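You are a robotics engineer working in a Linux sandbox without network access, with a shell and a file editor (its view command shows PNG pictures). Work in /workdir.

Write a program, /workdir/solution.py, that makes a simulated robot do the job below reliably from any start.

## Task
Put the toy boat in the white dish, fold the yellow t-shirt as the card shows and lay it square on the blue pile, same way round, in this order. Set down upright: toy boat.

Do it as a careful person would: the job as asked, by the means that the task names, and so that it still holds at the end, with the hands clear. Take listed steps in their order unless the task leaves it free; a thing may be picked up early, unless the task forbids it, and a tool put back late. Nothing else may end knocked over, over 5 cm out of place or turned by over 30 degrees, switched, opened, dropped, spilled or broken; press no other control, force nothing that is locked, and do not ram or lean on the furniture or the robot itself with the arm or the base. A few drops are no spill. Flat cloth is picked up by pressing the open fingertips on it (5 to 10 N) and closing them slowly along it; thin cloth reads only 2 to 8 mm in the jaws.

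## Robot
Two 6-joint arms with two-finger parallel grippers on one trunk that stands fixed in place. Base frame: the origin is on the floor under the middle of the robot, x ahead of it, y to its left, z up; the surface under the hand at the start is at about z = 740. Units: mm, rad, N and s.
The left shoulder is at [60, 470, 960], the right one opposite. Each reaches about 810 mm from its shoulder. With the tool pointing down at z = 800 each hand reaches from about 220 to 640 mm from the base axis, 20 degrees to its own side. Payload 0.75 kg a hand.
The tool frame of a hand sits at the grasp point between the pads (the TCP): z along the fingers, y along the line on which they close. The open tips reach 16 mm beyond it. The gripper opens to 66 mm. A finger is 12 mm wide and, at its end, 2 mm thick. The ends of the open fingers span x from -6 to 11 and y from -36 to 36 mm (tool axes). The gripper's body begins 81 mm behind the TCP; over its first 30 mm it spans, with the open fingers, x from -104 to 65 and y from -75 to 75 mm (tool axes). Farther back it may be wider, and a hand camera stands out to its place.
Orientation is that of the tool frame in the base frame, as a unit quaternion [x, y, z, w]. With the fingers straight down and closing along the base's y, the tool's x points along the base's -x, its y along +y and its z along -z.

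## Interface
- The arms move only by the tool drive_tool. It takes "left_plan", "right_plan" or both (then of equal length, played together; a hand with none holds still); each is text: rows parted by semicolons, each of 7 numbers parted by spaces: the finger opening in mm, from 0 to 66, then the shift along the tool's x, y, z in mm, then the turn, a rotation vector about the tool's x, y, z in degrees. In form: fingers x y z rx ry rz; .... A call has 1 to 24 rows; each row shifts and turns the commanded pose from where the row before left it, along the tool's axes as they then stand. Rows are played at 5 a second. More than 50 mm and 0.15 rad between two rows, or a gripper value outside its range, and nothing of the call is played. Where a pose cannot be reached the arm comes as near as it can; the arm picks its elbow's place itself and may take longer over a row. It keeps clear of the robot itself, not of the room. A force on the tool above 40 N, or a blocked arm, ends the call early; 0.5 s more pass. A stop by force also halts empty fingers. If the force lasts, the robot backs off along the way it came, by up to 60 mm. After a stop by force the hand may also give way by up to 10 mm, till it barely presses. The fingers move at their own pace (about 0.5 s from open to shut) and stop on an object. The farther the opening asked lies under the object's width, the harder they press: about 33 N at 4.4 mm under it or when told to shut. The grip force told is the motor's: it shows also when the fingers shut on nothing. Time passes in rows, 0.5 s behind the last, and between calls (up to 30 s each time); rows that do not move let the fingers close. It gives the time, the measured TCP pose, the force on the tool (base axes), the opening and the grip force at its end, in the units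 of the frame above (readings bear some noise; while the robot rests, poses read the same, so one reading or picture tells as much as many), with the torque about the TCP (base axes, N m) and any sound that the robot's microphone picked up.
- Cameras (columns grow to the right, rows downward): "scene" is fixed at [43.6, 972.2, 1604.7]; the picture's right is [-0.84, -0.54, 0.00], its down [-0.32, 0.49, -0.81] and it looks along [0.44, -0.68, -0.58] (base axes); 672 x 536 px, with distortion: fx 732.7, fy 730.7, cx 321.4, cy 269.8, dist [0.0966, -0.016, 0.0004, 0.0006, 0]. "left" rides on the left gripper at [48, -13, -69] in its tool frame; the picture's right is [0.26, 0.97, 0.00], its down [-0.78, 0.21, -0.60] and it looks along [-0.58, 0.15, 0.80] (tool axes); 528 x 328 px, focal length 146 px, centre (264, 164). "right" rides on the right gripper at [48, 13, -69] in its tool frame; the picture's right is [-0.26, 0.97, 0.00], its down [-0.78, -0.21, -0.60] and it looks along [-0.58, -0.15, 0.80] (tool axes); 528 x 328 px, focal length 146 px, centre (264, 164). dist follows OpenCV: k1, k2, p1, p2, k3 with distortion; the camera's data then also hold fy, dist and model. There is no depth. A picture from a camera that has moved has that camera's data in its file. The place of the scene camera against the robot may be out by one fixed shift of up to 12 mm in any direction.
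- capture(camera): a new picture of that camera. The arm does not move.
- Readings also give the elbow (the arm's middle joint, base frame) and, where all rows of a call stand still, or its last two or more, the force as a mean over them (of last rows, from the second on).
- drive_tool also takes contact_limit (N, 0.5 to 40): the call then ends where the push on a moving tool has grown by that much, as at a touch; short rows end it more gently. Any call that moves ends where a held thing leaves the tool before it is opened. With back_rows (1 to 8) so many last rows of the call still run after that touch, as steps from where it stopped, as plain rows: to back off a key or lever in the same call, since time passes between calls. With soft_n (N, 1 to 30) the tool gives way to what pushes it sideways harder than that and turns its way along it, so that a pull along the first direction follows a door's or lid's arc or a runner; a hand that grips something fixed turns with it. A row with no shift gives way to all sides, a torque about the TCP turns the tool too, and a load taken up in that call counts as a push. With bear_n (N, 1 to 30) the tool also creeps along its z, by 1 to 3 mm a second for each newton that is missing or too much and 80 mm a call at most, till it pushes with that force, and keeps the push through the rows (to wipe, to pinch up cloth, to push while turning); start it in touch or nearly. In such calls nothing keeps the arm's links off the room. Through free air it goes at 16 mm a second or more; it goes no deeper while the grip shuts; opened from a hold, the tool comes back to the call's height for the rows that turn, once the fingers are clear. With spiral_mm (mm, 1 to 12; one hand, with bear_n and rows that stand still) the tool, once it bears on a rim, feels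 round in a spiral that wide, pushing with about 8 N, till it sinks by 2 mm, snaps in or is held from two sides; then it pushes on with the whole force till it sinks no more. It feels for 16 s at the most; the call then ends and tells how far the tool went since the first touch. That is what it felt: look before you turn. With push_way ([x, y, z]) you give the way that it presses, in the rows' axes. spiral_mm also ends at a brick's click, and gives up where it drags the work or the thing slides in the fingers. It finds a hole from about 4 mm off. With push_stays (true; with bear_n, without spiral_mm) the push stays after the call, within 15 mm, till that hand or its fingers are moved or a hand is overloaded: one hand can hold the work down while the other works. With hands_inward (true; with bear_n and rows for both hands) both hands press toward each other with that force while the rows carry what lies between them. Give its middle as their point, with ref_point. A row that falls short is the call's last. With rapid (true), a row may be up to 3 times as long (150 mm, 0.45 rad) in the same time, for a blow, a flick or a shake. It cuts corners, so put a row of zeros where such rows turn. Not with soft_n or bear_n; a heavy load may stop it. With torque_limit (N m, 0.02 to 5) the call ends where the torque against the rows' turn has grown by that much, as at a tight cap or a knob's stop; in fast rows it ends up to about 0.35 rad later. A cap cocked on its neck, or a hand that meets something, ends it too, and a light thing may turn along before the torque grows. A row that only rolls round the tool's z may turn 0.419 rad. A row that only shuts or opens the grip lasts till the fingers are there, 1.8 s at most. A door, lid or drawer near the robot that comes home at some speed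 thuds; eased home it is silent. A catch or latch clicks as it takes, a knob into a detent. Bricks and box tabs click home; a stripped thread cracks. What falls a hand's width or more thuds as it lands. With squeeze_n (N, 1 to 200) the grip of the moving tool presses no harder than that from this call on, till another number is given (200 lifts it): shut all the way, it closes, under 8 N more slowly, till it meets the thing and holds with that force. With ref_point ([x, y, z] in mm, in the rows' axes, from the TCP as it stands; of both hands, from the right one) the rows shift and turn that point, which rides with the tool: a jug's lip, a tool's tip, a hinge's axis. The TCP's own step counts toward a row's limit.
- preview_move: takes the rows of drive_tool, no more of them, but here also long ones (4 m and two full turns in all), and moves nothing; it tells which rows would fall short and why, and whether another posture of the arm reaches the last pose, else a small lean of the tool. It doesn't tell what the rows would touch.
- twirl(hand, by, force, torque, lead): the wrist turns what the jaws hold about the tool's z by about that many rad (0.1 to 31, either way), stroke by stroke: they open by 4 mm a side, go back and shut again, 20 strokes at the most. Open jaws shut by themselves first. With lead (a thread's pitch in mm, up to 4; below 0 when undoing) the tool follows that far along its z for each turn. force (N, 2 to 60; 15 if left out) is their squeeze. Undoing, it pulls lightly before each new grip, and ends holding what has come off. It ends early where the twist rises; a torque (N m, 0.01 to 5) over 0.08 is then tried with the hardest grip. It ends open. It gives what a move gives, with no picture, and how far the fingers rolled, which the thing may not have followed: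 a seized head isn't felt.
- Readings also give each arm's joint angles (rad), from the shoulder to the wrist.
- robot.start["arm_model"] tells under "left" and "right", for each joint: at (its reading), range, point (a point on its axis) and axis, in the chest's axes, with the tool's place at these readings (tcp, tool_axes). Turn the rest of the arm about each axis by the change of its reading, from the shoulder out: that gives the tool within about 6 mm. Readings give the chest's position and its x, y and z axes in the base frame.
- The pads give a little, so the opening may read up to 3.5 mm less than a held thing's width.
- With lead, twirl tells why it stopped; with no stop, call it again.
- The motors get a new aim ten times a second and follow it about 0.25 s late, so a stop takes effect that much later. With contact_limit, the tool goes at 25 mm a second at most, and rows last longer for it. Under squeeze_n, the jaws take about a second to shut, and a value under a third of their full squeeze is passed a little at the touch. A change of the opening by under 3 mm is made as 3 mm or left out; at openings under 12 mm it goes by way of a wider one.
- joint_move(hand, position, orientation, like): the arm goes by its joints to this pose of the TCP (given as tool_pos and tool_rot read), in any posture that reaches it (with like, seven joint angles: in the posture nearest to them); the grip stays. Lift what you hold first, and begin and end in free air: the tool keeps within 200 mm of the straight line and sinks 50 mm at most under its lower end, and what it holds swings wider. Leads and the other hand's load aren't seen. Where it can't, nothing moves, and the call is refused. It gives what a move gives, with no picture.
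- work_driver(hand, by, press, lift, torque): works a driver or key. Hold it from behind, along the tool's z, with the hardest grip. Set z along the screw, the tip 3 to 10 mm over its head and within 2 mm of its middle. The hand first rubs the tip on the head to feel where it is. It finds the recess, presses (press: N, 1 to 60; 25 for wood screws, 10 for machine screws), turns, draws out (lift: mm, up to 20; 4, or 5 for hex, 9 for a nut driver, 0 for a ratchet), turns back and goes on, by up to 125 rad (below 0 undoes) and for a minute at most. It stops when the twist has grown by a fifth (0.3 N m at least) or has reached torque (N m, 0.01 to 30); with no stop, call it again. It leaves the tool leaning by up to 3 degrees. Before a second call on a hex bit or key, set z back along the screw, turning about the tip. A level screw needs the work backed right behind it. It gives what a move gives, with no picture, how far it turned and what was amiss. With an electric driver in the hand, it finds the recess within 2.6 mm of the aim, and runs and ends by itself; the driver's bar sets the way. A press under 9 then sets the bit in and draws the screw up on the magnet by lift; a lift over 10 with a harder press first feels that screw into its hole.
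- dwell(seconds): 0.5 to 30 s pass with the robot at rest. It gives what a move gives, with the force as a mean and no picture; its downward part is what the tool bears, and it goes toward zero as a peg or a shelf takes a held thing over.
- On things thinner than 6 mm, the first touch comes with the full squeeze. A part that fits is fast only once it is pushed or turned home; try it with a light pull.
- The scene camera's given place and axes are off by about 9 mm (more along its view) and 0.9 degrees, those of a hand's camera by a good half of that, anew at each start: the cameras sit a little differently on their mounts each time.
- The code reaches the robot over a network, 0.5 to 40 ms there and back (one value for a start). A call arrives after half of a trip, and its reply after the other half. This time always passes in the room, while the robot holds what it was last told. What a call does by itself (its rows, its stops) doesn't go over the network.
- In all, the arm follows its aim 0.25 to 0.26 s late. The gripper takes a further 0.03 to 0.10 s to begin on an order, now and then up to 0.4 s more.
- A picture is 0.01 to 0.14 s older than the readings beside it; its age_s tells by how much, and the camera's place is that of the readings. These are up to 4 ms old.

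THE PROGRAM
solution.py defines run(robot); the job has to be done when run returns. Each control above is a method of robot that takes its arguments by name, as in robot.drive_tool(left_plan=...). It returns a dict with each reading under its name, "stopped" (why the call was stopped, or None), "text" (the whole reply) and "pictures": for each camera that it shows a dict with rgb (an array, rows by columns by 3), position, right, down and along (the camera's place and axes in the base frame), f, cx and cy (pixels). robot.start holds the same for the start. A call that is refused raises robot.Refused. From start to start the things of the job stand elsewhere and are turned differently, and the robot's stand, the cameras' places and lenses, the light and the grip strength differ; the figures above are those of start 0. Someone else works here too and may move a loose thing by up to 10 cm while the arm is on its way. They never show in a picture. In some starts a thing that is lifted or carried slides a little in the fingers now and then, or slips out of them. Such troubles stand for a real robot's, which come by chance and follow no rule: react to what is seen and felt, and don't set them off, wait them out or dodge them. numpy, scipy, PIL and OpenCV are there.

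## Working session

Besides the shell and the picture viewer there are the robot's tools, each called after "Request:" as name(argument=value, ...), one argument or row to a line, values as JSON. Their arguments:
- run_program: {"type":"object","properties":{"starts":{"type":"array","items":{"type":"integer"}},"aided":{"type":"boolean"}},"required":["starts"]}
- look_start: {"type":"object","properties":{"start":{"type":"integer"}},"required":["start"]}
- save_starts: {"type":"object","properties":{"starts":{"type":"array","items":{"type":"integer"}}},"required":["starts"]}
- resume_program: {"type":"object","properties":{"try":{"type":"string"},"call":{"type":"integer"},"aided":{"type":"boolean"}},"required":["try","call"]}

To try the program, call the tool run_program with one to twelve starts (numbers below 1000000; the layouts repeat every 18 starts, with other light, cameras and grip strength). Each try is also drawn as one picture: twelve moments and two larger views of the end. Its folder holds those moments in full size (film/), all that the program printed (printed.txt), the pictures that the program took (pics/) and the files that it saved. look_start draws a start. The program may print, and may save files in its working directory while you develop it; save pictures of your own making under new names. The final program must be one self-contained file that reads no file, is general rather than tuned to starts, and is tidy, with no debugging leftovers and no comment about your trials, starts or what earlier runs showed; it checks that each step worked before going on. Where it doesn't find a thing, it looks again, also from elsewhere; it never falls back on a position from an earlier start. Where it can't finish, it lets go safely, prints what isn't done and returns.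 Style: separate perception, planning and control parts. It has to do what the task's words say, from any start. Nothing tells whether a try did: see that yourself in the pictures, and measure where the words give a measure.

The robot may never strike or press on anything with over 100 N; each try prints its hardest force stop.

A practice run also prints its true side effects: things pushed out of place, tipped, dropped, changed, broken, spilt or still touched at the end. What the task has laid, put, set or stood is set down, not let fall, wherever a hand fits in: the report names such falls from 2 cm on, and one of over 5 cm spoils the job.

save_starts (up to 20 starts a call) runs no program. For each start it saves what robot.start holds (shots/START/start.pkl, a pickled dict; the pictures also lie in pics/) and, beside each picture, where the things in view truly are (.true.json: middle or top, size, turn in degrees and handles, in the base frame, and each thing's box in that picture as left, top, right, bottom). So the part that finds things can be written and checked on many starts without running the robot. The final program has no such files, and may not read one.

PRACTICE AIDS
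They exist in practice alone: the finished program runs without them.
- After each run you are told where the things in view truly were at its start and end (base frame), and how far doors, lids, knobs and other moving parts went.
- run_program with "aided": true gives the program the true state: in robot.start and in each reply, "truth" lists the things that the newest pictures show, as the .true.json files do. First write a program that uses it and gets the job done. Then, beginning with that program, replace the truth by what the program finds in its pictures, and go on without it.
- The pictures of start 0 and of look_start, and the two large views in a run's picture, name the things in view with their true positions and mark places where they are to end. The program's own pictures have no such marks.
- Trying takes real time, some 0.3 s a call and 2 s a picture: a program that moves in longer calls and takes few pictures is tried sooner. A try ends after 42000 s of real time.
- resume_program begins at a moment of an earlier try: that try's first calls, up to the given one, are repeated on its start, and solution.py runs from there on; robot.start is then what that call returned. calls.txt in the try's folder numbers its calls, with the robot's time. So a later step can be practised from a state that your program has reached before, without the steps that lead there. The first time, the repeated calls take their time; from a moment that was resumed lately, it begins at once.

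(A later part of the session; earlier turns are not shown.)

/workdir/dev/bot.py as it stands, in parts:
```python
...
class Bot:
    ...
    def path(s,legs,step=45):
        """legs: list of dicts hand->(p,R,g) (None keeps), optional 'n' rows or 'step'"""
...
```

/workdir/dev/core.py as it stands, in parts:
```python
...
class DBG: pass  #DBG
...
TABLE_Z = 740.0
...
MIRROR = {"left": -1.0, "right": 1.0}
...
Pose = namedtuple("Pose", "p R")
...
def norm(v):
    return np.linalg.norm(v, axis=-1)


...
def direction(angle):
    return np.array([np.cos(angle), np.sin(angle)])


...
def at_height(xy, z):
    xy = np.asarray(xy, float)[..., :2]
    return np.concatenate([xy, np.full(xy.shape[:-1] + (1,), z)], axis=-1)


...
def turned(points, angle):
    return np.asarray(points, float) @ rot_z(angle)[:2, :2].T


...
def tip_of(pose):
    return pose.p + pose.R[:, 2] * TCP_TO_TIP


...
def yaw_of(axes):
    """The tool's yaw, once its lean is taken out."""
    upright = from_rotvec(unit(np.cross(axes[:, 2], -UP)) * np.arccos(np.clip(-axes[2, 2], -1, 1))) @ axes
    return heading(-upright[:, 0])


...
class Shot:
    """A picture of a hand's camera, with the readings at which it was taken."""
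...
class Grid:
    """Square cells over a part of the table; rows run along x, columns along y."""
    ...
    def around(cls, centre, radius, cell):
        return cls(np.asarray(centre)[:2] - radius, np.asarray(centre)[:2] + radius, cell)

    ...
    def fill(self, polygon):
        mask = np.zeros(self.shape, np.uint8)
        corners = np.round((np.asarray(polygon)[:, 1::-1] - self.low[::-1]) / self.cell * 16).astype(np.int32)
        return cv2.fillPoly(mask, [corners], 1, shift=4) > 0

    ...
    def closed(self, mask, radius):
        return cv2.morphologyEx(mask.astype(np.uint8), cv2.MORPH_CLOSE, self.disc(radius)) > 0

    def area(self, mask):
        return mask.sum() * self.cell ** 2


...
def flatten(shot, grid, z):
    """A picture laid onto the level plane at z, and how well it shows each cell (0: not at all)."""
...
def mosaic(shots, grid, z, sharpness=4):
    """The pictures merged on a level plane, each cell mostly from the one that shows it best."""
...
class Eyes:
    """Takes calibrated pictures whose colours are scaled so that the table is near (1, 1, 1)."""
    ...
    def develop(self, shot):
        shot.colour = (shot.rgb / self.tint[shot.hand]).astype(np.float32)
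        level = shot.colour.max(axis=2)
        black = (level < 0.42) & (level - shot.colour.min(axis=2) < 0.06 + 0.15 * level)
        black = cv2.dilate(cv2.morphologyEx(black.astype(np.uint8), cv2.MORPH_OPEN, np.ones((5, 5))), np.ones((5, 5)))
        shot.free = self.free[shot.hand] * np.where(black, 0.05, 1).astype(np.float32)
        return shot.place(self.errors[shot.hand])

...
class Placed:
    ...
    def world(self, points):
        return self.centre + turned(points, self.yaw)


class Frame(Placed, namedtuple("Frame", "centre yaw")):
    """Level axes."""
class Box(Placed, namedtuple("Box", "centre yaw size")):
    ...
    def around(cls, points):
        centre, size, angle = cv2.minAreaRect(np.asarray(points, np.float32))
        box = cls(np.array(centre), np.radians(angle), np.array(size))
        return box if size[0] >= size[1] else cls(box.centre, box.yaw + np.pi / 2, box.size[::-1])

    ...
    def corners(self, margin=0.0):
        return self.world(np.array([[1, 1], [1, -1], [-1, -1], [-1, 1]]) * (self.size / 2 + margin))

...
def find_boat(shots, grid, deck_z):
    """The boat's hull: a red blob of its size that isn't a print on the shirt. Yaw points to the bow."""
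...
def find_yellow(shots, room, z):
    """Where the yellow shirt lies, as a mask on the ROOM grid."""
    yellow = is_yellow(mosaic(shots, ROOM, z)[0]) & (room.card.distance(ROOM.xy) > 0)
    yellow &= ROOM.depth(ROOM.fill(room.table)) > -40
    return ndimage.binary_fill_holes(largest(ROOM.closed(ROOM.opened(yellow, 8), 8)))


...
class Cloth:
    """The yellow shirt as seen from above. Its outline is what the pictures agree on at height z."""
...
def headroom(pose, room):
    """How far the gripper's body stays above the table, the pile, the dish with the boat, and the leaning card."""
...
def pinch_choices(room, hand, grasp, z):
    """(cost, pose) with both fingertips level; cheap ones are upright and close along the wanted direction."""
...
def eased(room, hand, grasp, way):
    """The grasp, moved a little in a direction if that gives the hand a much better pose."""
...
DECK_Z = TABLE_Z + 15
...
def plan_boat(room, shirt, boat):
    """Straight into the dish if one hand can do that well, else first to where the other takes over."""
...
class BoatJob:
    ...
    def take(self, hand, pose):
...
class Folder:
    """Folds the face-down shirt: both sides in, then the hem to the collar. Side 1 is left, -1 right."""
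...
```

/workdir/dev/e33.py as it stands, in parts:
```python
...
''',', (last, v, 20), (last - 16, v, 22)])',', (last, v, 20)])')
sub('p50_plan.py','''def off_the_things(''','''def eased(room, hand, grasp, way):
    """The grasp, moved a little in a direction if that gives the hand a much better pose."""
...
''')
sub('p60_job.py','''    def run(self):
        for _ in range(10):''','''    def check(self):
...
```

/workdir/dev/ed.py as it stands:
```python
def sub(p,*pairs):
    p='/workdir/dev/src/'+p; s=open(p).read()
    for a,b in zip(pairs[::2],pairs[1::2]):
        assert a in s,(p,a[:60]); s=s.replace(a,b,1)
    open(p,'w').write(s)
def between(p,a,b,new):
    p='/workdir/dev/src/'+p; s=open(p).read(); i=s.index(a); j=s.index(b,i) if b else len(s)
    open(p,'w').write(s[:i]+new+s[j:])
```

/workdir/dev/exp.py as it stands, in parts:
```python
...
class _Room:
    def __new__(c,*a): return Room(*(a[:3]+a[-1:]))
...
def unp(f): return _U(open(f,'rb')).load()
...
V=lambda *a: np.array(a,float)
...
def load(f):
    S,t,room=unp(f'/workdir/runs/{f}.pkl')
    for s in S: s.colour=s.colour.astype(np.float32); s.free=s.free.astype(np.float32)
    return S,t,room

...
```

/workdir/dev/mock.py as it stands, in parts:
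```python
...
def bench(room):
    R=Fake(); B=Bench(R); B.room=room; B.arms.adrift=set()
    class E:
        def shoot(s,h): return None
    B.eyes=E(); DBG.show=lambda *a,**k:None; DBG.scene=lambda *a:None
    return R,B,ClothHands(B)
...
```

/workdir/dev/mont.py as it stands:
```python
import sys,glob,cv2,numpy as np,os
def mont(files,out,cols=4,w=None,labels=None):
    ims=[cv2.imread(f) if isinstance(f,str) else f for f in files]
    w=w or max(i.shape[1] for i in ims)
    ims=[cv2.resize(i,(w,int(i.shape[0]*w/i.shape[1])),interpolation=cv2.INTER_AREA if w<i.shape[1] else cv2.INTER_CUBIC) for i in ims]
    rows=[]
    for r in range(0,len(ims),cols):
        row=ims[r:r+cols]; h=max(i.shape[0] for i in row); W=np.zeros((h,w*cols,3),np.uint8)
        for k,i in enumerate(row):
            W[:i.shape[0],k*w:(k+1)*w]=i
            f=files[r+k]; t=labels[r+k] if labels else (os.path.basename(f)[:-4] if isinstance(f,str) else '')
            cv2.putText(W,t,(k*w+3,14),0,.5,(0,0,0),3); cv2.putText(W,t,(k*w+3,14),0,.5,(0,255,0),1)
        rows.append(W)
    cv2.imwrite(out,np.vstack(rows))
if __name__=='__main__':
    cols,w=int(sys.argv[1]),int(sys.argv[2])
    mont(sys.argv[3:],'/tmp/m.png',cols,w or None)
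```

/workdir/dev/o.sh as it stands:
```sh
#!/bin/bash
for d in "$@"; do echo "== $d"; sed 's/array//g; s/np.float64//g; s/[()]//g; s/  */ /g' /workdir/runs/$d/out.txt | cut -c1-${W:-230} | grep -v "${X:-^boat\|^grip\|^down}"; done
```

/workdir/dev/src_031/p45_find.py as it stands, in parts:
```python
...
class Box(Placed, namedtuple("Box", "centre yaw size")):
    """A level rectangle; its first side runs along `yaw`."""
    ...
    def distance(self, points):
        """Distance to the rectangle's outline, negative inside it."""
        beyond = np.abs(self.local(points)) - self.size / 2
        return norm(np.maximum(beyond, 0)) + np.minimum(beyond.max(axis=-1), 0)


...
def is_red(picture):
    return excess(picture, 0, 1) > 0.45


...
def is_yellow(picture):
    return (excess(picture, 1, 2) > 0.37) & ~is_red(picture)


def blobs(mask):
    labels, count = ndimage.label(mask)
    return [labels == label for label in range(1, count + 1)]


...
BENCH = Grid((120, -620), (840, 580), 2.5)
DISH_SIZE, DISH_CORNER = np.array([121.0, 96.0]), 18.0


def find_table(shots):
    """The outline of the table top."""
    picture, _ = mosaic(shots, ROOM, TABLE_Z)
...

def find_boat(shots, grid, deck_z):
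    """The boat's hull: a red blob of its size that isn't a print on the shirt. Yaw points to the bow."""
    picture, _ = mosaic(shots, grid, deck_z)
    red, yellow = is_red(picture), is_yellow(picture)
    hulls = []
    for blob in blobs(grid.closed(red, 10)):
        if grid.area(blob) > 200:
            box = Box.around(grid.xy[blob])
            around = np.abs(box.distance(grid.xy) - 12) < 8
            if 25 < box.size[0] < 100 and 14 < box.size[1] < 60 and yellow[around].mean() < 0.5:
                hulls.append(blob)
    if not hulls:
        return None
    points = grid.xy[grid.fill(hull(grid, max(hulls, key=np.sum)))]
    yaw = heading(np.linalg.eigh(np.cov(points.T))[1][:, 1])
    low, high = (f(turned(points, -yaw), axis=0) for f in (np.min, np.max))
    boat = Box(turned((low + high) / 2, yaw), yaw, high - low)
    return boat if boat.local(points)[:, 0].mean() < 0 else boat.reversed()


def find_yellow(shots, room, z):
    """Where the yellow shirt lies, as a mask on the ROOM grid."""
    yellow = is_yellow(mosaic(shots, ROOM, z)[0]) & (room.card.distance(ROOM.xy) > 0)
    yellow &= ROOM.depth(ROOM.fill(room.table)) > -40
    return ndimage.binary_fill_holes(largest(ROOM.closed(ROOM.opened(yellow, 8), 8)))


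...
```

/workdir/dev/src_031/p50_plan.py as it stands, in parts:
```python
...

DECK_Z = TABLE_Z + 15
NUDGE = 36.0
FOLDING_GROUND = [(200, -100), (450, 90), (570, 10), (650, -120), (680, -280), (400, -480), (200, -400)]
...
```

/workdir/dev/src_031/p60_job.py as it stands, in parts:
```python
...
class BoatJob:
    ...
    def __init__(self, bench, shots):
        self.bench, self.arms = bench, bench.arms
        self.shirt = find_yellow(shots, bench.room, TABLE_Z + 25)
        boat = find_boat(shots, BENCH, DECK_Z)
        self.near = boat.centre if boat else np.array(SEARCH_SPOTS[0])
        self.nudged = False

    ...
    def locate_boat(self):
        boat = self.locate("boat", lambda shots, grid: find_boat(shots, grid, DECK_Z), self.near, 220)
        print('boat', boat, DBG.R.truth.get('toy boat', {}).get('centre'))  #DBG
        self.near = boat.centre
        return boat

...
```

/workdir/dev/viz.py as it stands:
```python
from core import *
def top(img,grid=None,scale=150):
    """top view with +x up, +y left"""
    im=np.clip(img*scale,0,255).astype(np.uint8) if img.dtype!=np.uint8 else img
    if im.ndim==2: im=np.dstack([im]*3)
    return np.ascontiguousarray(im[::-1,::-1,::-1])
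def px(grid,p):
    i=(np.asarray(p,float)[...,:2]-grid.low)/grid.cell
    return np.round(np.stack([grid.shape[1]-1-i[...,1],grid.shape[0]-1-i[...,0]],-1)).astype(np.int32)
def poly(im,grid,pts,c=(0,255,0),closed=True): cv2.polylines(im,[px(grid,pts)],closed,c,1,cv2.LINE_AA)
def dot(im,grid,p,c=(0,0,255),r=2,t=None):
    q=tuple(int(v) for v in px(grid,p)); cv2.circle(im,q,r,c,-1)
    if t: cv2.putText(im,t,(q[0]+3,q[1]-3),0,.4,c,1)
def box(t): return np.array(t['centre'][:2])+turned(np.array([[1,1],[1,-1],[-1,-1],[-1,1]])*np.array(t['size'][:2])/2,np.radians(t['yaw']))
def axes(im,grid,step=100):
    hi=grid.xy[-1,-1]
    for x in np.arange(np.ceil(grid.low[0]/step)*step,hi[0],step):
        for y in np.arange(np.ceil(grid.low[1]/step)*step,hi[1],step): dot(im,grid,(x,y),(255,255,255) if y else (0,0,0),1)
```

View /tmp/m.png

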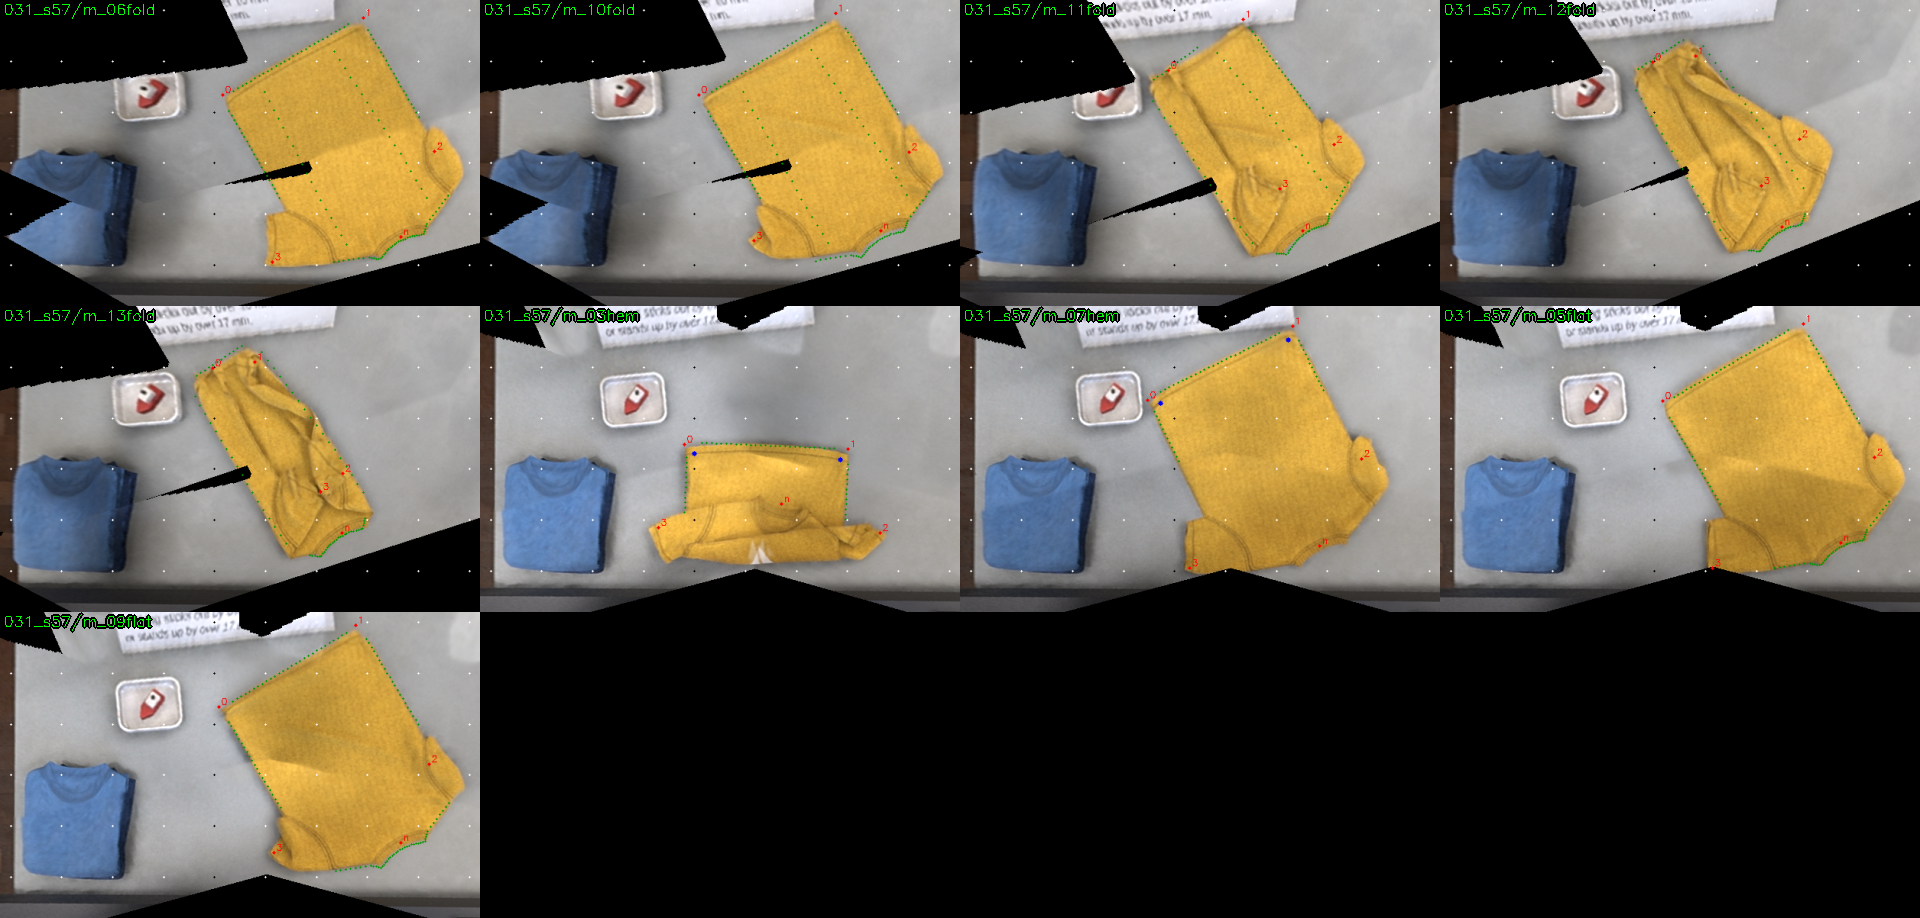

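```bash
cd /workdir/dev && cat mock.py; cat > t51.py <<'E'
from mock import *
S,t,room=load('031_start57/s_13fold')
R,B,C=bench(room); DBG.R=R; R.truth={}
F=Folder(B,C,Frame(V(254.1,-249.7),np.radians(33.8))); F.cloth=Cloth(S,room,750.)
fr=F.frame
for hand,c in zip(HANDS,(V(405.8,47.7),V(403.3,-60.9))):
    g=Grasp(fr.world(c), fr.yaw + np.pi - MIRROR[hand] * 0.6, fr.yaw + MIRROR[hand] * 1.2)
    e=eased(room,hand,g,fr.yaw+np.pi); print(hand,g.point,e.point)
    for by in (0,12,24,36):
        ch=pinch_choices(room,hand,g._replace(point=g.point-direction(fr.yaw)*by),740.); print(by,[(round(c,2),round(np.degrees(yaw_of(p.R))),round(np.degrees(np.arccos(-p.R[2,2]))),round(headroom(p,room))) for c,p in ch[:12]])
try: F.hem()
except Exception: traceback.print_exc()
E
python3 t51.py; cd ..; sed -n 1,70p runs/031_start36/calls.txt | cut -c1-260 | tail -38
```

```text
from exp import *
import io,contextlib,core
class Fake:
    """A robot that follows its commands exactly; records the closest approach of the two grippers."""
    class Refused(Exception): pass
    def __init__(s):
        s.P={h:parked(h) for h in HANDS}; s.o={h:66. for h in HANDS}; s.t=0.; s.held=0.; s.start=s.last=s.reply(); s.near=1e9; s.lean=0; s.trace=[]
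    def reply(s):
        r={'time_s':s.t,'stopped':None,'text':''}
        for h in HANDS: r.update({h+'_tool_pos':s.P[h].p,h+'_tool_rot':Rotation.from_matrix(s.P[h].R).as_quat(),h+'_opening':max(s.o[h],3.),h+'_wrist_force':[0,0,0],h+'_grasp_force':0})
        s.last=r; return r
    def drive_tool(s,**kw):
        rows={h:[np.array(r.split(),float) for r in kw[h+'_plan'].split(';')] for h in HANDS if h+'_plan' in kw}
        n=len(list(rows.values())[0]); k=3 if kw.get('rapid') else 1; t=s.t
        for i in range(n):
            for h in rows:
                r=rows[h][i]; assert norm(r[1:4])<=50*k and np.radians(norm(r[4:]))<=0.15*k,(r,kw.keys())
                s.P[h]=Pose(s.P[h].p+s.P[h].R@r[1:4],s.P[h].R@from_rotvec(np.radians(r[4:]))); s.o[h]=r[0]
            b={h:[s.P[h].p+s.P[h].R@np.array(c) for c in itertools.product((-90,0,65),(-70,0,70),(-85,-130))] for h in HANDS}
            s.near=min(s.near,norm(np.array(b['left'])[:,None]-np.array(b['right'])).min()); s.trace.append(dict(s.P))
        s.t+=n*0.2+0.5
        if min(s.o.values())<1: s.held+=s.t-t
        return s.reply()
    def joint_move(s,hand,position,orientation):
        s.P[hand]=Pose(np.array(position),Rotation.from_quat(orientation).as_matrix()); s.t+=0.8; return s.reply()
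def bench(room):
    R=Fake(); B=Bench(R); B.room=room; B.arms.adrift=set()
    class E:
        def shoot(s,h): return None
    B.eyes=E(); DBG.show=lambda *a,**k:None; DBG.scene=lambda *a:None
    return R,B,ClothHands(B)
def fake(poly):
    c=Cloth.__new__(Cloth); c.mask=CLOTH.fill(np.asarray(poly,float)); c.points=CLOTH.xy[c.mask]; c.depth_map=CLOTH.depth(c.mask); return c
rooms=unp('/workdir/dev/rooms.pkl'); DBG.variant=0
DBG.hands=lambda *a:None; DBG.lift_first=0
left [564.8  15.7] [564.8  15.7]
0 [(np.float64(0.23), -22, 28, 17), (np.float64(0.41), -7, 34, 19), (np.float64(0.53), -22, 31, 11), (np.float64(0.59), -7, 38, 14), (np.float64(0.88), -22, 34, 6), (np.float64(0.91), -7, 41, 9), (np.float64(1.24), -7, 45, 4)]
12 [(np.float64(0.23), -22, 28, 22), (np.float64(0.3), -22, 31, 17), (np.float64(0.41), -7, 34, 28), (np.float64(0.48), -7, 38, 22), (np.float64(0.56), -22, 34, 12), (np.float64(0.57), -7, 41, 16), (np.float64(0.63), -37, 24, 8), (np.float64(0.89), -22, 38, 7), (np.float64(0.92), -37, 28, 3), (np.float64(0.93), -7, 45, 10), (np.float64(0.99), -52, 24, 3), (np.float64(1.33), -7, 48, 5)]
24 [(np.float64(0.22), -37, 24, 22), (np.float64(0.23), -22, 28, 27), (np.float64(0.27), -37, 28, 17), (np.float64(0.3), -22, 31, 23), (np.float64(0.36), -22, 34, 19), (np.float64(0.41), -7, 34, 28), (np.float64(0.48), -7, 38, 22), (np.float64(0.52), -22, 41, 16), (np.float64(0.54), -22, 38, 14), (np.float64(0.57), -7, 41, 16), (np.float64(0.57), -37, 31, 11), (np.float64(0.89), -22, 45, 10)]
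36 [(np.float64(0.22), -37, 24, 22), (np.float64(0.23), -22, 28, 39), (np.float64(0.27), -37, 28, 22), (np.float64(0.3), -22, 31, 33), (np.float64(0.33), -37, 31, 17), (np.float64(0.36), -22, 34, 28), (np.float64(0.41), -7, 34, 28), (np.float64(0.44), -22, 38, 22), (np.float64(0.48), -7, 38, 22), (np.float64(0.52), -22, 41, 16), (np.float64(0.57), -7, 41, 16), (np.float64(0.6), -37, 34, 12)]
right [623.1 -76. ] [623.1 -76. ]
0 [(np.float64(0.53), 59, 34, 28), (np.float64(0.6), 59, 38, 22), (np.float64(0.66), 44, 31, 33), (np.float64(0.69), 59, 41, 16), (np.float64(0.73), 44, 34, 28), (np.float64(0.81), 44, 38, 22), (np.float64(0.89), 44, 41, 16), (np.float64(1.06), 59, 45, 10), (np.float64(1.26), 44, 45, 10), (np.float64(1.45), 59, 48, 5)]
12 [(np.float64(0.4), 59, 28, 39), (np.float64(0.46), 59, 31, 33), (np.float64(0.48), 74, 38, 22), (np.float64(0.53), 59, 34, 28), (np.float64(0.55), 44, 24, 44), (np.float64(0.57), 74, 41, 16), (np.float64(0.6), 44, 28, 39), (np.float64(0.6), 59, 38, 22), (np.float64(0.66), 44, 31, 33), (np.float64(0.69), 59, 41, 16), (np.float64(0.73), 44, 34, 28), (np.float64(0.81), 44, 38, 22)]
24 [(np.float64(0.34), 74, 31, 33), (np.float64(0.35), 59, 24, 44), (np.float64(0.4), 59, 28, 39), (np.float64(0.41), 74, 34, 28), (np.float64(0.46), 59, 31, 33), (np.float64(0.48), 74, 38, 22), (np.float64(0.5), 44, 21, 49), (np.float64(0.53), 59, 34, 28), (np.float64(0.55), 44, 24, 44), (np.float64(0.57), 74, 41, 16), (np.float64(0.6), 44, 28, 39), (np.float64(0.6), 59, 38, 22)]
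36 [(np.float64(0.22), 74, 24, 44), (np.float64(0.28), 74, 28, 39), (np.float64(0.3), 59, 21, 49), (np.float64(0.34), 74, 31, 33), (np.float64(0.35), 59, 24, 44), (np.float64(0.4), 59, 28, 39), (np.float64(0.41), 74, 34, 28), (np.float64(0.46), 59, 31, 33), (np.float64(0.46), 44, 17, 54), (np.float64(0.48), 74, 38, 22), (np.float64(0.5), 44, 21, 49), (np.float64(0.53), 59, 34, 28)]
hem [405.7  48. ] [403.3 -60.7]
  shut 1.5 ('right', 3.0, 0, array([618.7, -83. , 740. ]), array([-0. , -0. ,  3.4]), 59, 34) 
33 31.4 s drive_tool
34 31.4 s capture
35 34.5 s drive_tool
36 34.5 s capture
37 37.1 s drive_tool
38 38.3 s drive_tool
39 39.1 s drive_tool
40 39.8 s drive_tool
41 40.5 s drive_tool
42 42.6 s drive_tool
43 44.4 s drive_tool
44 46.3 s drive_tool
45 46.3 s capture
46 49.2 s drive_tool
47 49.2 s capture
48 51.8 s drive_tool
49 52.7 s drive_tool
50 53.4 s drive_tool
51 54.1 s drive_tool
52 56.4 s drive_tool
53 58.3 s drive_tool
54 60.0 s drive_tool
55 60.0 s capture
56 62.9 s drive_tool
57 62.9 s capture
58 65.5 s drive_tool
59 66.4 s drive_tool
60 67.2 s drive_tool
61 69.3 s drive_tool
62 71.0 s drive_tool
63 72.9 s drive_tool
64 72.9 s capture
65 75.8 s drive_tool
66 75.8 s capture
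67 77.5 s drive_tool
68 78.4 s drive_tool
69 79.2 s drive_tool
70 79.9 s drive_toolTraceback (most recent call last):
  File "/workdir/dev/t51.py", line 11, in <module>
    try: F.hem()
         ~~~~~^^
  File "/workdir/dev/core.py", line 2128, in hem
    hands.pinch({hand: eased(self.bench.room, hand, grasp, frame.yaw + np.pi) for hand, grasp in grasps.items()}, 36)
    ~~~~~~~~~~~^^^^^^^^^^^^^^^^^^^^^^^^^^^^^^^^^^^^^^^^^^^^^^^^^^^^^^^^^^^^^^^^^^^^^^^^^^^^^^^^^^^^^^^^^^^^^^^^^^^^^^
  File "/workdir/dev/core.py", line 1803, in pinch
    poses = self._pinch_poses({hand: inside(grasps[hand], 11.0 * count, (0.0, 0.5, -0.5)[count])
                               for hand, count in misses.items()}, z)
  File "/workdir/dev/core.py", line 1794, in _pinch_poses
    raise Mishap("the cloth is out of reach")
core.Mishap: the cloth is out of reach
```

```bash
cd /workdir && ls runs/031_start36/pics | head -70 | tr '\n' ' '; cat runs/031_start36/pics/$(ls runs/031_start36/pics | grep json | sed -n 26p); echo; python3 - <<'E'
import re,glob,numpy as np
for f in sorted(glob.glob('runs/0[23][0189]_*/out.txt')):
    t=open(f).read()
    ys=re.findall(r'^boat Box.*?yaw=(?:np.float64\()?(-?[\d.]+)',t,re.M)
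    m=re.search(r"end \{.*'yaw': (-?[\d.]+).*'tilt': (\d+)",t)
    if ys: print(f[5:16],[round(np.degrees(float(y))) for y in ys],m and m.groups(),re.findall(r'^grip (\S+)',t,re.M))
E
```

```text
000_left.json 000_left.png 000_right.json 000_right.png 000_scene.json 000_scene.png 004_left.json 004_left.png 005_right.json 005_right.png 007_left.json 007_left.png 008_right.json 008_right.png 011_left.json 011_left.png 012_right.json 012_right.png 014_left.json 014_left.png 015_right.json 015_right.png 017_left.json 017_left.png 018_right.json 018_right.png 021_left.json 021_left.png 022_right.json 022_right.png 024_left.json 024_left.png 025_right.json 025_right.png 027_left.json 027_left.png 028_right.json 028_right.png 031_left.json 031_left.png 032_right.json 032_right.png 034_left.json 034_left.png 035_right.json 035_right.png 038_left.json 038_left.png 040_right.json 040_right.png 051_left.json 051_left.png 054_right.json 054_right.png 063_left.json 063_left.png 066_right.json 066_right.png 074_left.json 074_left.png 077_right.json 077_right.png 095_left.json 095_left.png 097_left.json 097_left.png 105_left.json 105_left.png 110_left.json 110_left.png {"position": [502.7, 219.1, 1040.2], "right": [0.1945, 0.9805, -0.0287], "down": [0.7093, -0.1203, 0.6945], "along": [0.6775, -0.1554, -0.7189], "f": 146.4, "cx": 264.0, "cy": 164.0, "age_s": 0.104}
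020_start0/ [19, -164, 154] None ['27.2', '27.2']
020_start1/ [29, 58, -26] None ['27.0', '27.0']
020_start11 [129, -42, -65] None ['27.0', '27.0']
020_start14 [-68, 133, -47] None ['27.2', '27.2']
020_start16 [122, 120, -45, -42, -34, -63] None ['0.0', '27.0', '27.4', '27.0', '29.3']
020_start2/ [89, 14, -30] None ['27.1', '27.1']
020_start3/ [161, -134, -79] None ['26.9', '26.9']
020_start4/ [48, 17] None ['27.0']
020_start5/ [-130, -164, -36] None ['27.0', '27.0']
020_start6/ [147, -135, -38] None ['27.2', '27.2']
020_start7/ [45, 118, 163] None ['26.9', '27.1']
020_start8/ [97, -44, -17] None ['27.1', '27.1']
028_start0/ [21, 48, 152, 155, 154] ('154.0', '0') ['0.0', '26.4', '27.2']
028_start1/ [30, 44, -26] ('-26.0', '0') ['27.0', '27.0']
028_start10 [-129, -135, 132, 22, 141, -48] ('157.0', '0') ['0.0', '27.1', '27.1', '27.1']
028_start11 [130, -44, -33, -32] ('-33.0', '0') ['27.0', '27.0']
028_start2/ [90, -43, -31, -30] ('-31.0', '0') ['27.1', '27.1']
028_start3/ [160, 132, 142] ('141.0', '0') ['26.9', '27.2']
028_start4/ [47, 46, -64, 85] ('34.0', '0') ['0.0', '27.0']
028_start5/ [-129, -176, 154, 146] ('154.0', '0') ['27.0', '27.0']
028_start6/ [146, -151, 150, 144] ('149.0', '0') ['27.2', '27.2']
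028_start7/ [-151, -138, 124, 163] ('162.0', '0') ['0.0', '28.5', '27.1']
028_start8/ [97, -43, -20, -19] ('-20.0', '0') ['27.1', '27.1']
028_start9/ [-88, -26, -26] ('-26.0', '0') ['27.5']
029_start12 [-112, 136, 151, 151] ('151.0', '0') ['27.0', '27.0']
029_start13 [-3, -42, -95, -25] ('-26.0', '0') ['27.0', '27.0']
029_start14 [-68, -44] ('-35.0', '0') ['27.2', '27.2']
029_start15 [-130, -24, -24] ('-25.0', '0') ['28.1']
029_start16 [122, -44, -48, -48] ('-48.0', '0') ['27.0', '27.0']
029_start17 [-17, -46, -24, -23] ('-23.0', '0') ['27.0', '27.0']
029_start18 [-157, -165, 152, 153] ('152.0', '0') ['27.3', '27.0']
029_start19 [29, 44, -27, -27] ('-27.0', '0') ['27.0', '27.0']
029_start20 [90, -44, -31, -31] ('-31.0', '0') ['27.0', '27.0']
029_start21 [160, 132, 142, 141] ('131.0', '0') ['27.0', '27.0']
029_start22 [48, -67] ('33.0', '0') ['27.2']
029_start23 [-130, -179, -37, -39] ('154.0', '0') ['26.9', '26.9']
030_start24 [147, -170, 151, 148, 148] ('148.0', '0') ['27.0', '27.0', '27.0']
030_start25 [-151, -26, -9] ('162.0', '0') ['17.1']
030_start26 [96, -39, -17, -17] ('-17.0', '0') ['27.1', '27.1']
030_start27 [-88, -88, -20, -19] ('-19.0', '0') ['27.7', '27.5']
030_start28 [-129, -165, -22, -22] ('-23.0', '0') ['27.0', '27.0']
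030_start29 [130, 145, -43, -34, -34] ('-34.0', '0') ['0.0', '27.1', '27.4']
030_start30 [-111, 134, 151] ('150.0', '0') ['27.0', '27.0']
030_start31 [-4, -44, -25] ('-25.0', '0') ['27.0', '27.0']
030_start32 [-68, -40, -35, -36] ('-90.0', '0') ['27.0', '27.0']
030_start35 [-18, -45, -24, -24] ('-24.0', '0') ['27.1', '27.1']
030_start39 [160, 129, 141, 141] ('141.0', '0') ['27.1', '27.1']
030_start40 [48, 33] ('33.0', '0') ['27.1']
031_start36 [19, 20, 2, 21, -3, 150, 149, 149, 149] ('148.0', '0') ['0.0', '0.0', '0.5', '27.2', '27.9']
031_start37 [30, 34, -26, -26] ('-26.0', '0') ['27.2', '27.2']
031_start38 [90, -42, -30, -29, -30, -29] ('-30.0', '0') ['26.9', '26.9']
031_start41 [-129, -180, 147, 152] ('151.0', '0') ['27.0', '27.0']
031_start43 [-151, 154, 157, 150] ('162.0', '0') ['17.1']
031_start47 [130, 130, -44, -33, -33, -32] ('-32.0', '0') ['27.0', '27.0']
031_start48 [-110, 135, 150, 151] ('150.0', '0') ['27.0', '27.0']
031_start49 [-2, -44, -27, -26, -26] ('-27.0', '0') ['27.1', '27.1']
031_start50 [-68, -69, -45, -32, -32, -32] ('-32.0', '0') ['26.9', '26.9']
031_start53 [-18, -46, -24, -24, -24] ('-24.0', '0') ['27.1', '27.1']
031_start57 [160, 160, 134, 144, 144, 144] ('144.0', '0') ['27.1', '27.1']
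031_start58 [47, 48, 30, 30, 30] ('31.0', '0') ['27.1']
```

```bash
cd /workdir/dev && cat > t52.py <<'E'
"""cache boat close-ups"""
from exp import *
import glob,re,json
out={}
MNT={}
def shot(f,E,free,tint):
    j=json.load(open(f[:-4]+'.json')); hand=f.split('_')[-1][:-4]; j['rgb']=cv2.imread(f)[...,::-1]
    s=MIRROR[hand]; A=Rotation.from_matrix(np.array([j[k] for k in('right','down','along')]).T).as_matrix()
    Rt=A@MNT[hand].R.T; tool=Pose(np.array(j['position'])-Rt@MNT[hand].p,Rt)
    ey=Eyes.__new__(Eyes); ey.errors,ey.free,ey.tint=E,free,tint
    return ey.develop(Shot(hand,j,tool,66))
for d in sorted(glob.glob('../runs/02[89]_*')+glob.glob('../runs/03*_*')):
    try: E,free,tint,room=unp(d+'/bench.pkl'); S=unp(sorted(glob.glob(d+'/s_01*.pkl'))[0])[0]
    except Exception: continue
    for s in S: MNT[s.hand]=s.mount
    B=re.findall(r'^boat Box\(centre=array\(\[(.*?)\]\).*\[(\S+), (\S+), (\S+)\]$',open(d+'/out.txt').read(),re.M); k=0
    for f in sorted(glob.glob(d+'/pics/*t.png'),key=lambda f:int(os.path.basename(f).split('_')[0]))[22:60]:
        if k>=len(B): break
        c=np.array(eval('['+B[k][0]+']')); s=shot(f,E,free,tint)
        if abs(norm(s.position-at_height(c,755))-220)>30: continue
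        b=find_boat([s],Grid.around(c,150,1.25),DECK_Z)
        if b is not None and norm(b.centre-c)<3:
            s.colour=s.colour.astype(np.float16); out[d[8:]+' %d'%k]=(s,c,np.array(B[k][1:],float)); k+=1
pickle.dump(out,open('boats.pkl','wb')); print(len(out))
E
python3 t52.py; cat > t53.py <<'E'
from exp import *
from mont import mont
import re
D=pickle.load(open('boats.pkl','rb')); ims=[];ns=[]
for k,(s,c,t) in D.items():
    if not re.search(sys.argv[1],k): continue
    s.colour=s.colour.astype(np.float32); b=find_boat([s],Grid.around(c,150,1.25),DECK_Z)
    G=Grid.around(c,55,0.7); im=top(mosaic([s],G,DECK_Z)[0],scale=150); poly(im,G,b.corners()); dot(im,G,b.world((b.size[0]/2+6,0)),(255,0,0),3); dot(im,G,t,(0,255,255),2)
    ims.append(im); ns.append(k[1:].replace('_start','s'))
mont(ims,'/tmp/m.png',12,160,ns)
E
python3 t53.py ' 0$|start36|start43|start25|start23'
```

```text
53
```

View /tmp/m.png

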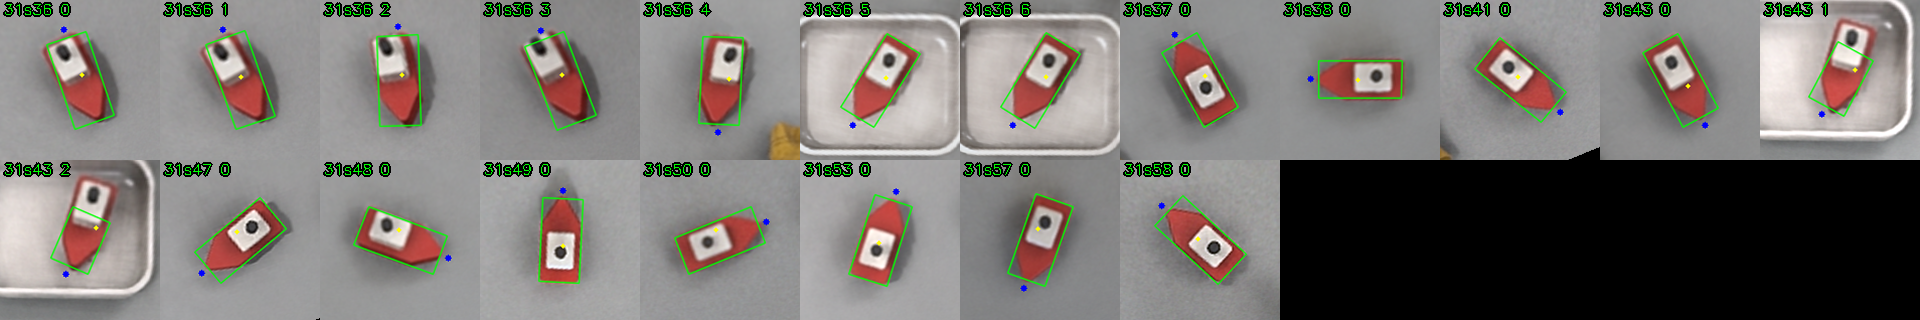

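```bash
cd /workdir && X=xxxx W=260 dev/o.sh 031_start43 | head -9;  X=xxxx W=260 dev/o.sh 030_start25 | head -9; X=xxxx W=260 dev/o.sh 030_start27 | head -14;  X=xxxx W=260 dev/o.sh 030_start24 | head -19; cd dev; cat > t54.py <<'E'
from mock import *
import glob,re
seen=set()
for d in sorted(glob.glob('../runs/02[89]_*')+glob.glob('../runs/03*_*'),reverse=True):
    n=int(d.split('start')[1])%18
    if n in seen: continue
    seen.add(n); room=unp(d+'/bench.pkl')[3]
    m=re.search(r'^boat (Box.*\)) \[',open(d+'/out.txt').read(),re.M); boat=eval(m[1],{'Box':Box,'array':np.array,'np':np})
    S=load(d[8:]+'/'+os.path.basename(sorted(glob.glob(d+'/s_01*'))[0])[:-4])[0]; shirt=find_yellow(S,room,765.)
    p=plan_boat(room,shirt,boat); print(n,boat.centre,round(np.degrees(boat.yaw)),p.hand,'roll %.2f lean %.2f'%(p.take.R[2,1],np.arccos(-p.take.R[2,2])),tip_of(p.take)[2].round(),'-> roll %.2f lean %.2f'%(p.stand.R[2,1],np.arccos(-p.stand.R[2,2])),tip_of(p.stand),room.dish.centre)
E
python3 t54.py | sort -n
```

```text
== 031_start43
[32 t=22.7 r=52] surveyed Boxcentre=[389. , 374.3], yaw=-0.27094681351135463, size=[217.4, 180.5] {'name': 'folded blue t-shirt', 'centre': [396.0, 371.0, 771.0], 'size': [189.0, 229.0, 21.0], 'yaw': -107.0, 'tilt': 0, 'foot_top_z': [761.0, 782.0]}
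dish Boxcentre=[667.5, 267.5], yaw=1.6057029118347832, size=[121., 96.] [664.0, 261.0, 751.0]
boat Boxcentre=[419.2, -75.6], yaw=-2.6352686696223837, size=[59.2, 27.9] [415.0, -81.0, 757.0]
[42 t=43.4 r=73] STOPPED stopped in row 2 left hand: the held thing left the tool; the commanded pose is now the measured one
TEXT 0]] / stopped in row 2 left hand: the held thing left the tool; the commanded pose is now the measured one
grip 17.1 [ 1.6 -4.3 9.7]
rim 22 [124. 135. 141. 163.]
down 17.1 [ 1.1 -3. 13.1] [ 4.6 -3.7 15. ]
== 030_start25
[32 t=22.7 r=59] surveyed Boxcentre=[389., 374.], yaw=-0.2698490585100224, size=[215.6, 181.2] {'name': 'folded blue t-shirt', 'centre': [396.0, 371.0, 771.0], 'size': [189.0, 229.0, 21.0], 'yaw': -107.0, 'tilt': 0, 'foot_top_z': [761.0, 782.0]}
dish Boxcentre=[667.5, 266.2], yaw=1.6057029118347832, size=[121., 96.] [664.0, 261.0, 751.0]
boat Boxcentre=[419.2, -75.2], yaw=-2.6369026054188964, size=[60.5, 28.5] [415.0, -81.0, 757.0]
[42 t=42.7 r=90] STOPPED stopped in row 2 left hand: the held thing left the tool; the commanded pose is now the measured one
TEXT 0]] / stopped in row 2 left hand: the held thing left the tool; the commanded pose is now the measured one
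grip 17.1 [ 1.8 -4.1 10.7]
rim 20 [149. 161. 170. 181.]
down 17.1 [ 1.7 -2.3 14.5] [-11. 3.8 17.8]
== 030_start27
[32 t=22.1 r=59] surveyed Boxcentre=[341.6, 305.2], yaw=0.045423275026555, size=[219.3, 183.3] {'name': 'folded blue t-shirt', 'centre': [354.0, 308.0, 771.0], 'size': [189.0, 229.0, 21.0], 'yaw': -90.0, 'tilt': 0, 'foot_top_z': [761.0, 782.0]}
dish Boxcentre=[592.5, 208.8], yaw=1.0471975511965976, size=[121., 96.] [596.0, 211.0, 751.0]
boat Boxcentre=[478.1, -73. ], yaw=-1.5418748467648493, size=[60.4, 28.2] [483.0, -72.0, 757.0]
grip 27.7 [-1.6 -2.1 3.1]
rim 16 [ 95. 101. 105. 107.]
The dish has been moved.
down 27.3 [ 2.7 -1.3 3.2] [-15. 15.4 7.4]
dish Boxcentre=[605. , 281.2], yaw=1.0471975511965976, size=[121., 96.] [609.0, 282.0, 751.0]
boat Boxcentre=[482.7, -73.3], yaw=-1.5391651873461658, size=[60.1, 29.2] [488.0, -72.0, 757.0]
grip 27.5 [ 0.5 -2. 1.9]
rim 21 [124. 155. 162. 172.]
down 27.1 [0.1 0.7 3.6] [-8.4 2.2 10.6]
dish Boxcentre=[603.8, 277.5], yaw=1.0471975511965976, size=[121., 96.] [608.0, 279.0, 751.0]
== 030_start24
[32 t=21.7 r=60] surveyed Boxcentre=[354. , 205.1], yaw=-0.04914064843414323, size=[218.8, 180.1] {'name': 'folded blue t-shirt', 'centre': [350.0, 206.0, 771.0], 'size': [189.0, 229.0, 21.0], 'yaw': -94.0, 'tilt': 0, 'foot_top_z': [761.0, 782.0]}
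dish Boxcentre=[591.2, 151.2], yaw=1.8849555921538759, size=[121., 96.] [580.0, 152.0, 751.0]
boat Boxcentre=[ 518.1, -209.4], yaw=2.556945986460092, size=[58.6, 27.5] [508.0, -210.0, 757.0]
grip 27.0 [0.1 0.8 0.8]
[43 t=42.4 r=113] STOPPED stopped in row 8 right hand: the held thing left the tool; the commanded pose is now the measured one
TEXT 0]] / stopped in row 8 right hand: the held thing left the tool; the commanded pose is now the measured one
Trying again: the boat slipped or the move was cut short
dish Boxcentre=[591.2, 151.2], yaw=1.8849555921538759, size=[121., 96.] [580.0, 152.0, 751.0]
boat Boxcentre=[551.8, -84.7], yaw=-2.964548658520971, size=[60.5, 28.7] [542.0, -85.0, 757.0]
grip 27.0 [-0.8 -2.8 -3.7]
down 27.0 [-2.8 0.8 -4.5] [-13.5 -16. 4.6]
dish Boxcentre=[591.2, 151.2], yaw=1.8849555921538759, size=[121., 96.] [580.0, 152.0, 751.0]
boat Boxcentre=[516.8, -4.4], yaw=2.63466334485479, size=[59. , 31.4] [507.0, -3.0, 757.0]
grip 27.0 [-0. 1.6 -3.4]
rim 18 [129. 154. 172. 210.]
down 27.0 [-0.4 -0.8 -1. ] [-11.9 6.3 3. ]
dish Boxcentre=[591.2, 151.2], yaw=1.8849555921538759, size=[121., 96.] [580.0, 152.0, 751.0]
boat Boxcentre=[593.5, 149.2], yaw=2.5821140023846647, size=[62. , 28.1] [583.0, 150.0, 762.0]
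0 [540.3 -10.9] 19 left roll -0.30 lean 0.58 751.0 -> roll -0.00 lean 0.50 [554.5 225.2 750. ] [560.  222.5]
1 [ 507.2 -173.9] 30 right roll -0.00 lean 0.40 745.0 -> roll -0.00 lean 0.55 [495.8  75.8 748. ] [572.5 230. ]
2 [ 469.4 -259.4] 90 right roll 0.00 lean 0.00 745.0 -> roll 0.12 lean 0.12 [475.8 -15.8 747.4] [632.5 127.5]
3 [ 528.9 -187.9] 160 right roll 0.00 lean 0.20 745.0 -> roll 0.06 lean 0.21 [445.9  20.  746.2] [522.5  95. ]
4 [ 477.2 -296. ] 47 right roll -0.00 lean 0.60 745.0 -> roll 0.00 lean 0.60 [644.9 -93.3 750. ] [650. -90.]
5 [ 418.9 -202.4] -129 right roll 0.00 lean 0.00 745.0 -> roll 0.20 lean 0.20 [484.2  -4.2 749. ] [655. 170.]
6 [ 518.1 -209.4] 147 right roll 0.00 lean 0.40 745.0 -> roll -0.00 lean 0.40 [445.1  62.9 745. ] [590.  152.5]
7 [419.2 -75.6] -151 left roll -0.31 lean 0.44 751.0 -> roll -0.00 lean 0.30 [675.6 268.2 750. ] [670. 270.]
8 [ 559.1 -151.3] 96 right roll 0.00 lean 0.00 745.0 -> roll 0.12 lean 0.12 [475.9 -15.9 747.4] [607.5 295. ]
9 [478.1 -73. ] -88 left roll 0.10 lean 0.51 747.0 -> roll 0.00 lean 0.50 [589.6 212.6 750. ] [595. 210.]
10 [ 408.8 -220.9] -129 right roll 0.00 lean 0.00 745.0 -> roll 0.00 lean 0.00 [484.2 -84.2 745. ] [562.5 265. ]
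11 [ 497.1 -169.5] 130 right roll -0.00 lean 0.10 745.0 -> roll 0.12 lean 0.16 [515.8 -55.8 747.4] [567.5 130. ]
12 [ 592.9 -211.1] -110 right roll -0.00 lean 0.10 745.0 -> roll 0.08 lean 0.13 [444.1  -4.1 746.6] [577.5 167.5]
13 [ 494.  -221.5] -2 right roll 0.00 lean 0.00 745.0 -> roll 0.00 lean 0.00 [475.8 -55.8 745. ] [632.5 190. ]
14 [ 493.6 -270.1] -68 right roll 0.00 lean 0.00 745.0 -> roll 0.08 lean 0.08 [435.9   4.1 746.6] [612.5  82.5]
15 [367.9 -94.1] -130 left roll 0.16 lean 0.34 748.0 -> roll 0.00 lean 0.30 [611.1 209.1 750. ] [616.4 206.6]
16 [ 464.6 -207.2] 122 right roll 0.00 lean 0.00 745.0 -> roll 0.06 lean 0.06 [515.8 -75.8 746.2] [561.  173.1]
17 [ 470.8 -184.8] -18 right roll 0.00 lean 0.00 745.0 -> roll 0.00 lean 0.00 [275.9  64.1 745. ] [595.  237.5]
```

```bash
cd /workdir/dev && cat ed.py && cat > e1.py <<'E'
from ed import *
between('p45_find.py','def find_boat(','def find_yellow(','''def boat_stencil(grid, yaw, slant):
    """Where an upright boat shows red at its deck's level; `slant` is how far a point seems to move for each mm up."""
    def outline(plan, rise):
        points = turned(plan, yaw)
        return grid.fill(cv2.convexHull(np.float32([*points, *(points + slant * rise)]))[:, 0])

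    return np.float32(outline(HULL_PLAN, TABLE_Z - DECK_Z) & ~outline(CABIN_PLAN, 12))


def find_boat(shots, grid):
    """The boat, from a red blob of its size that isn't a print on the shirt; or None. Its yaw points to the bow."""
    picture, _ = mosaic(shots, grid, DECK_Z)
    hulls = []
    for blob in blobs(grid.closed(is_red(picture), 10)):
        if grid.area(blob) > 200:
            box = Box.around(grid.xy[blob])
            around = np.abs(box.distance(grid.xy) - 12) < 8
            if 25 < box.size[0] < 100 and 12 < box.size[1] < 60 and is_yellow(picture[around]).mean() < 0.5:
                hulls.append(box)
    if not hulls:
        return None
    rough = max(hulls, key=lambda box: box.size.prod()).centre
    near, stencil = Grid.around(rough, 70, 1.0), Grid.around((0, 0), 42, 1.0)
    shot = max(shots, key=lambda shot: flatten(shot, near, DECK_Z)[1].mean())
    red, sight = np.float32(is_red(flatten(shot, near, DECK_Z)[0])), at_height(rough, DECK_Z) - shot.position
    yaws = np.radians(np.arange(-180, 180, 4))
    match = np.array([cv2.matchTemplate(red, boat_stencil(stencil, yaw, -sight[:2] / sight[2]), cv2.TM_CCORR_NORMED)
                      for yaw in yaws])
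    turn, *cell = np.unravel_index(match.argmax(), match.shape)
    DBG.match = match.max()  #DBG
    return Boat(near.xy[tuple(cell)] - stencil.low, yaws[turn], match.max() > 0.8)


''')
sub('p45_find.py','DISH_SIZE, DISH_CORNER = np.array([121.0, 96.0]), 18.0\n','''DISH_SIZE, DISH_CORNER = np.array([121.0, 96.0]), 18.0
DECK_Z = TABLE_Z + 15
HULL_PLAN = [(-29.5, 12.5), (8, 13.5), (30, 2), (30, -2), (8, -13.5), (-29.5, -12.5)]
CABIN_PLAN = [(-22, 9.5), (3.5, 9.5), (3.5, -9.5), (-22, -9.5)]
''')
E
cp -r src src_tmp; python3 e1.py; cat > e2.py <<'E'
from ed import *
sub('p45_find.py',"    return Boat(near.xy[tuple(cell)] - stencil.low, yaws[turn], match.max() > 0.8)","    boat = Box(near.xy[tuple(cell)] - stencil.low, yaws[turn], np.ptp(HULL_PLAN, axis=0))\n    boat.upright = match.max() > 0.8\n    return boat")
sub('p50_plan.py',"DECK_Z = TABLE_Z + 15\n","","< 0.33","< 0.2")
sub('p60_job.py',"find_boat(shots, BENCH, DECK_Z)","find_boat(shots, BENCH)",'lambda shots, grid: find_boat(shots, grid, DECK_Z)','find_boat')
E
python3 e2.py; python3 build.py; cat > t53.py <<'E'
from exp import *
from mont import mont
import re
D=pickle.load(open('boats.pkl','rb')); ims=[];ns=[]
for k,(s,c,t) in D.items():
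    if not re.search(sys.argv[1],k): continue
    s.colour=s.colour.astype(np.float32); t0=time.time(); b=find_boat([s],Grid.around(c,150,1.25)); dt=time.time()-t0
    G=Grid.around(c,55,0.7); im=top(mosaic([s],G,DECK_Z)[0],scale=150); poly(im,G,b.world(HULL_PLAN)); dot(im,G,t,(0,255,255),2)
    ims.append(im); ns.append(k[1:].replace('_start','s')+' %.2f'%DBG.match)
mont(ims,'/tmp/m.png',12,160,ns); print(dt)
# lying on its side / upside down
st=Grid.around((0,0),42,1.); near=Grid.around((0,0),70,1.)
for name,red in (('side',near.fill(V([-30,8],[30,8],[30,-8],[-30,-8]))),('side2',near.fill(V([-30,12],[30,6],[30,-10],[-30,-10]))),('down',near.fill(V(*HULL_PLAN)))):
    print(name,[max(cv2.matchTemplate(np.float32(red),boat_stencil(st,y,V(*sl)),cv2.TM_CCORR_NORMED).max() for y in np.radians(np.arange(0,360,4))) for sl in ((0,0),(0,.3),(.3,0))])
E
python3 t53.py .
```

```text
def sub(p,*pairs):
    p='/workdir/dev/src/'+p; s=open(p).read()
    for a,b in zip(pairs[::2],pairs[1::2]):
        assert a in s,(p,a[:60]); s=s.replace(a,b,1)
    open(p,'w').write(s)
def between(p,a,b,new):
    p='/workdir/dev/src/'+p; s=open(p).read(); i=s.index(a); j=s.index(b,i) if b else len(s)
    open(p,'w').write(s[:i]+new+s[j:])
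0.09524321556091309
side [np.float32(0.59696907), np.float32(0.691832), np.float32(0.58113486)]
side2 [np.float32(0.6226367), np.float32(0.7110635), np.float32(0.61551243)]
down [np.float32(0.7807333), np.float32(0.71952665), np.float32(0.6934022)]
```

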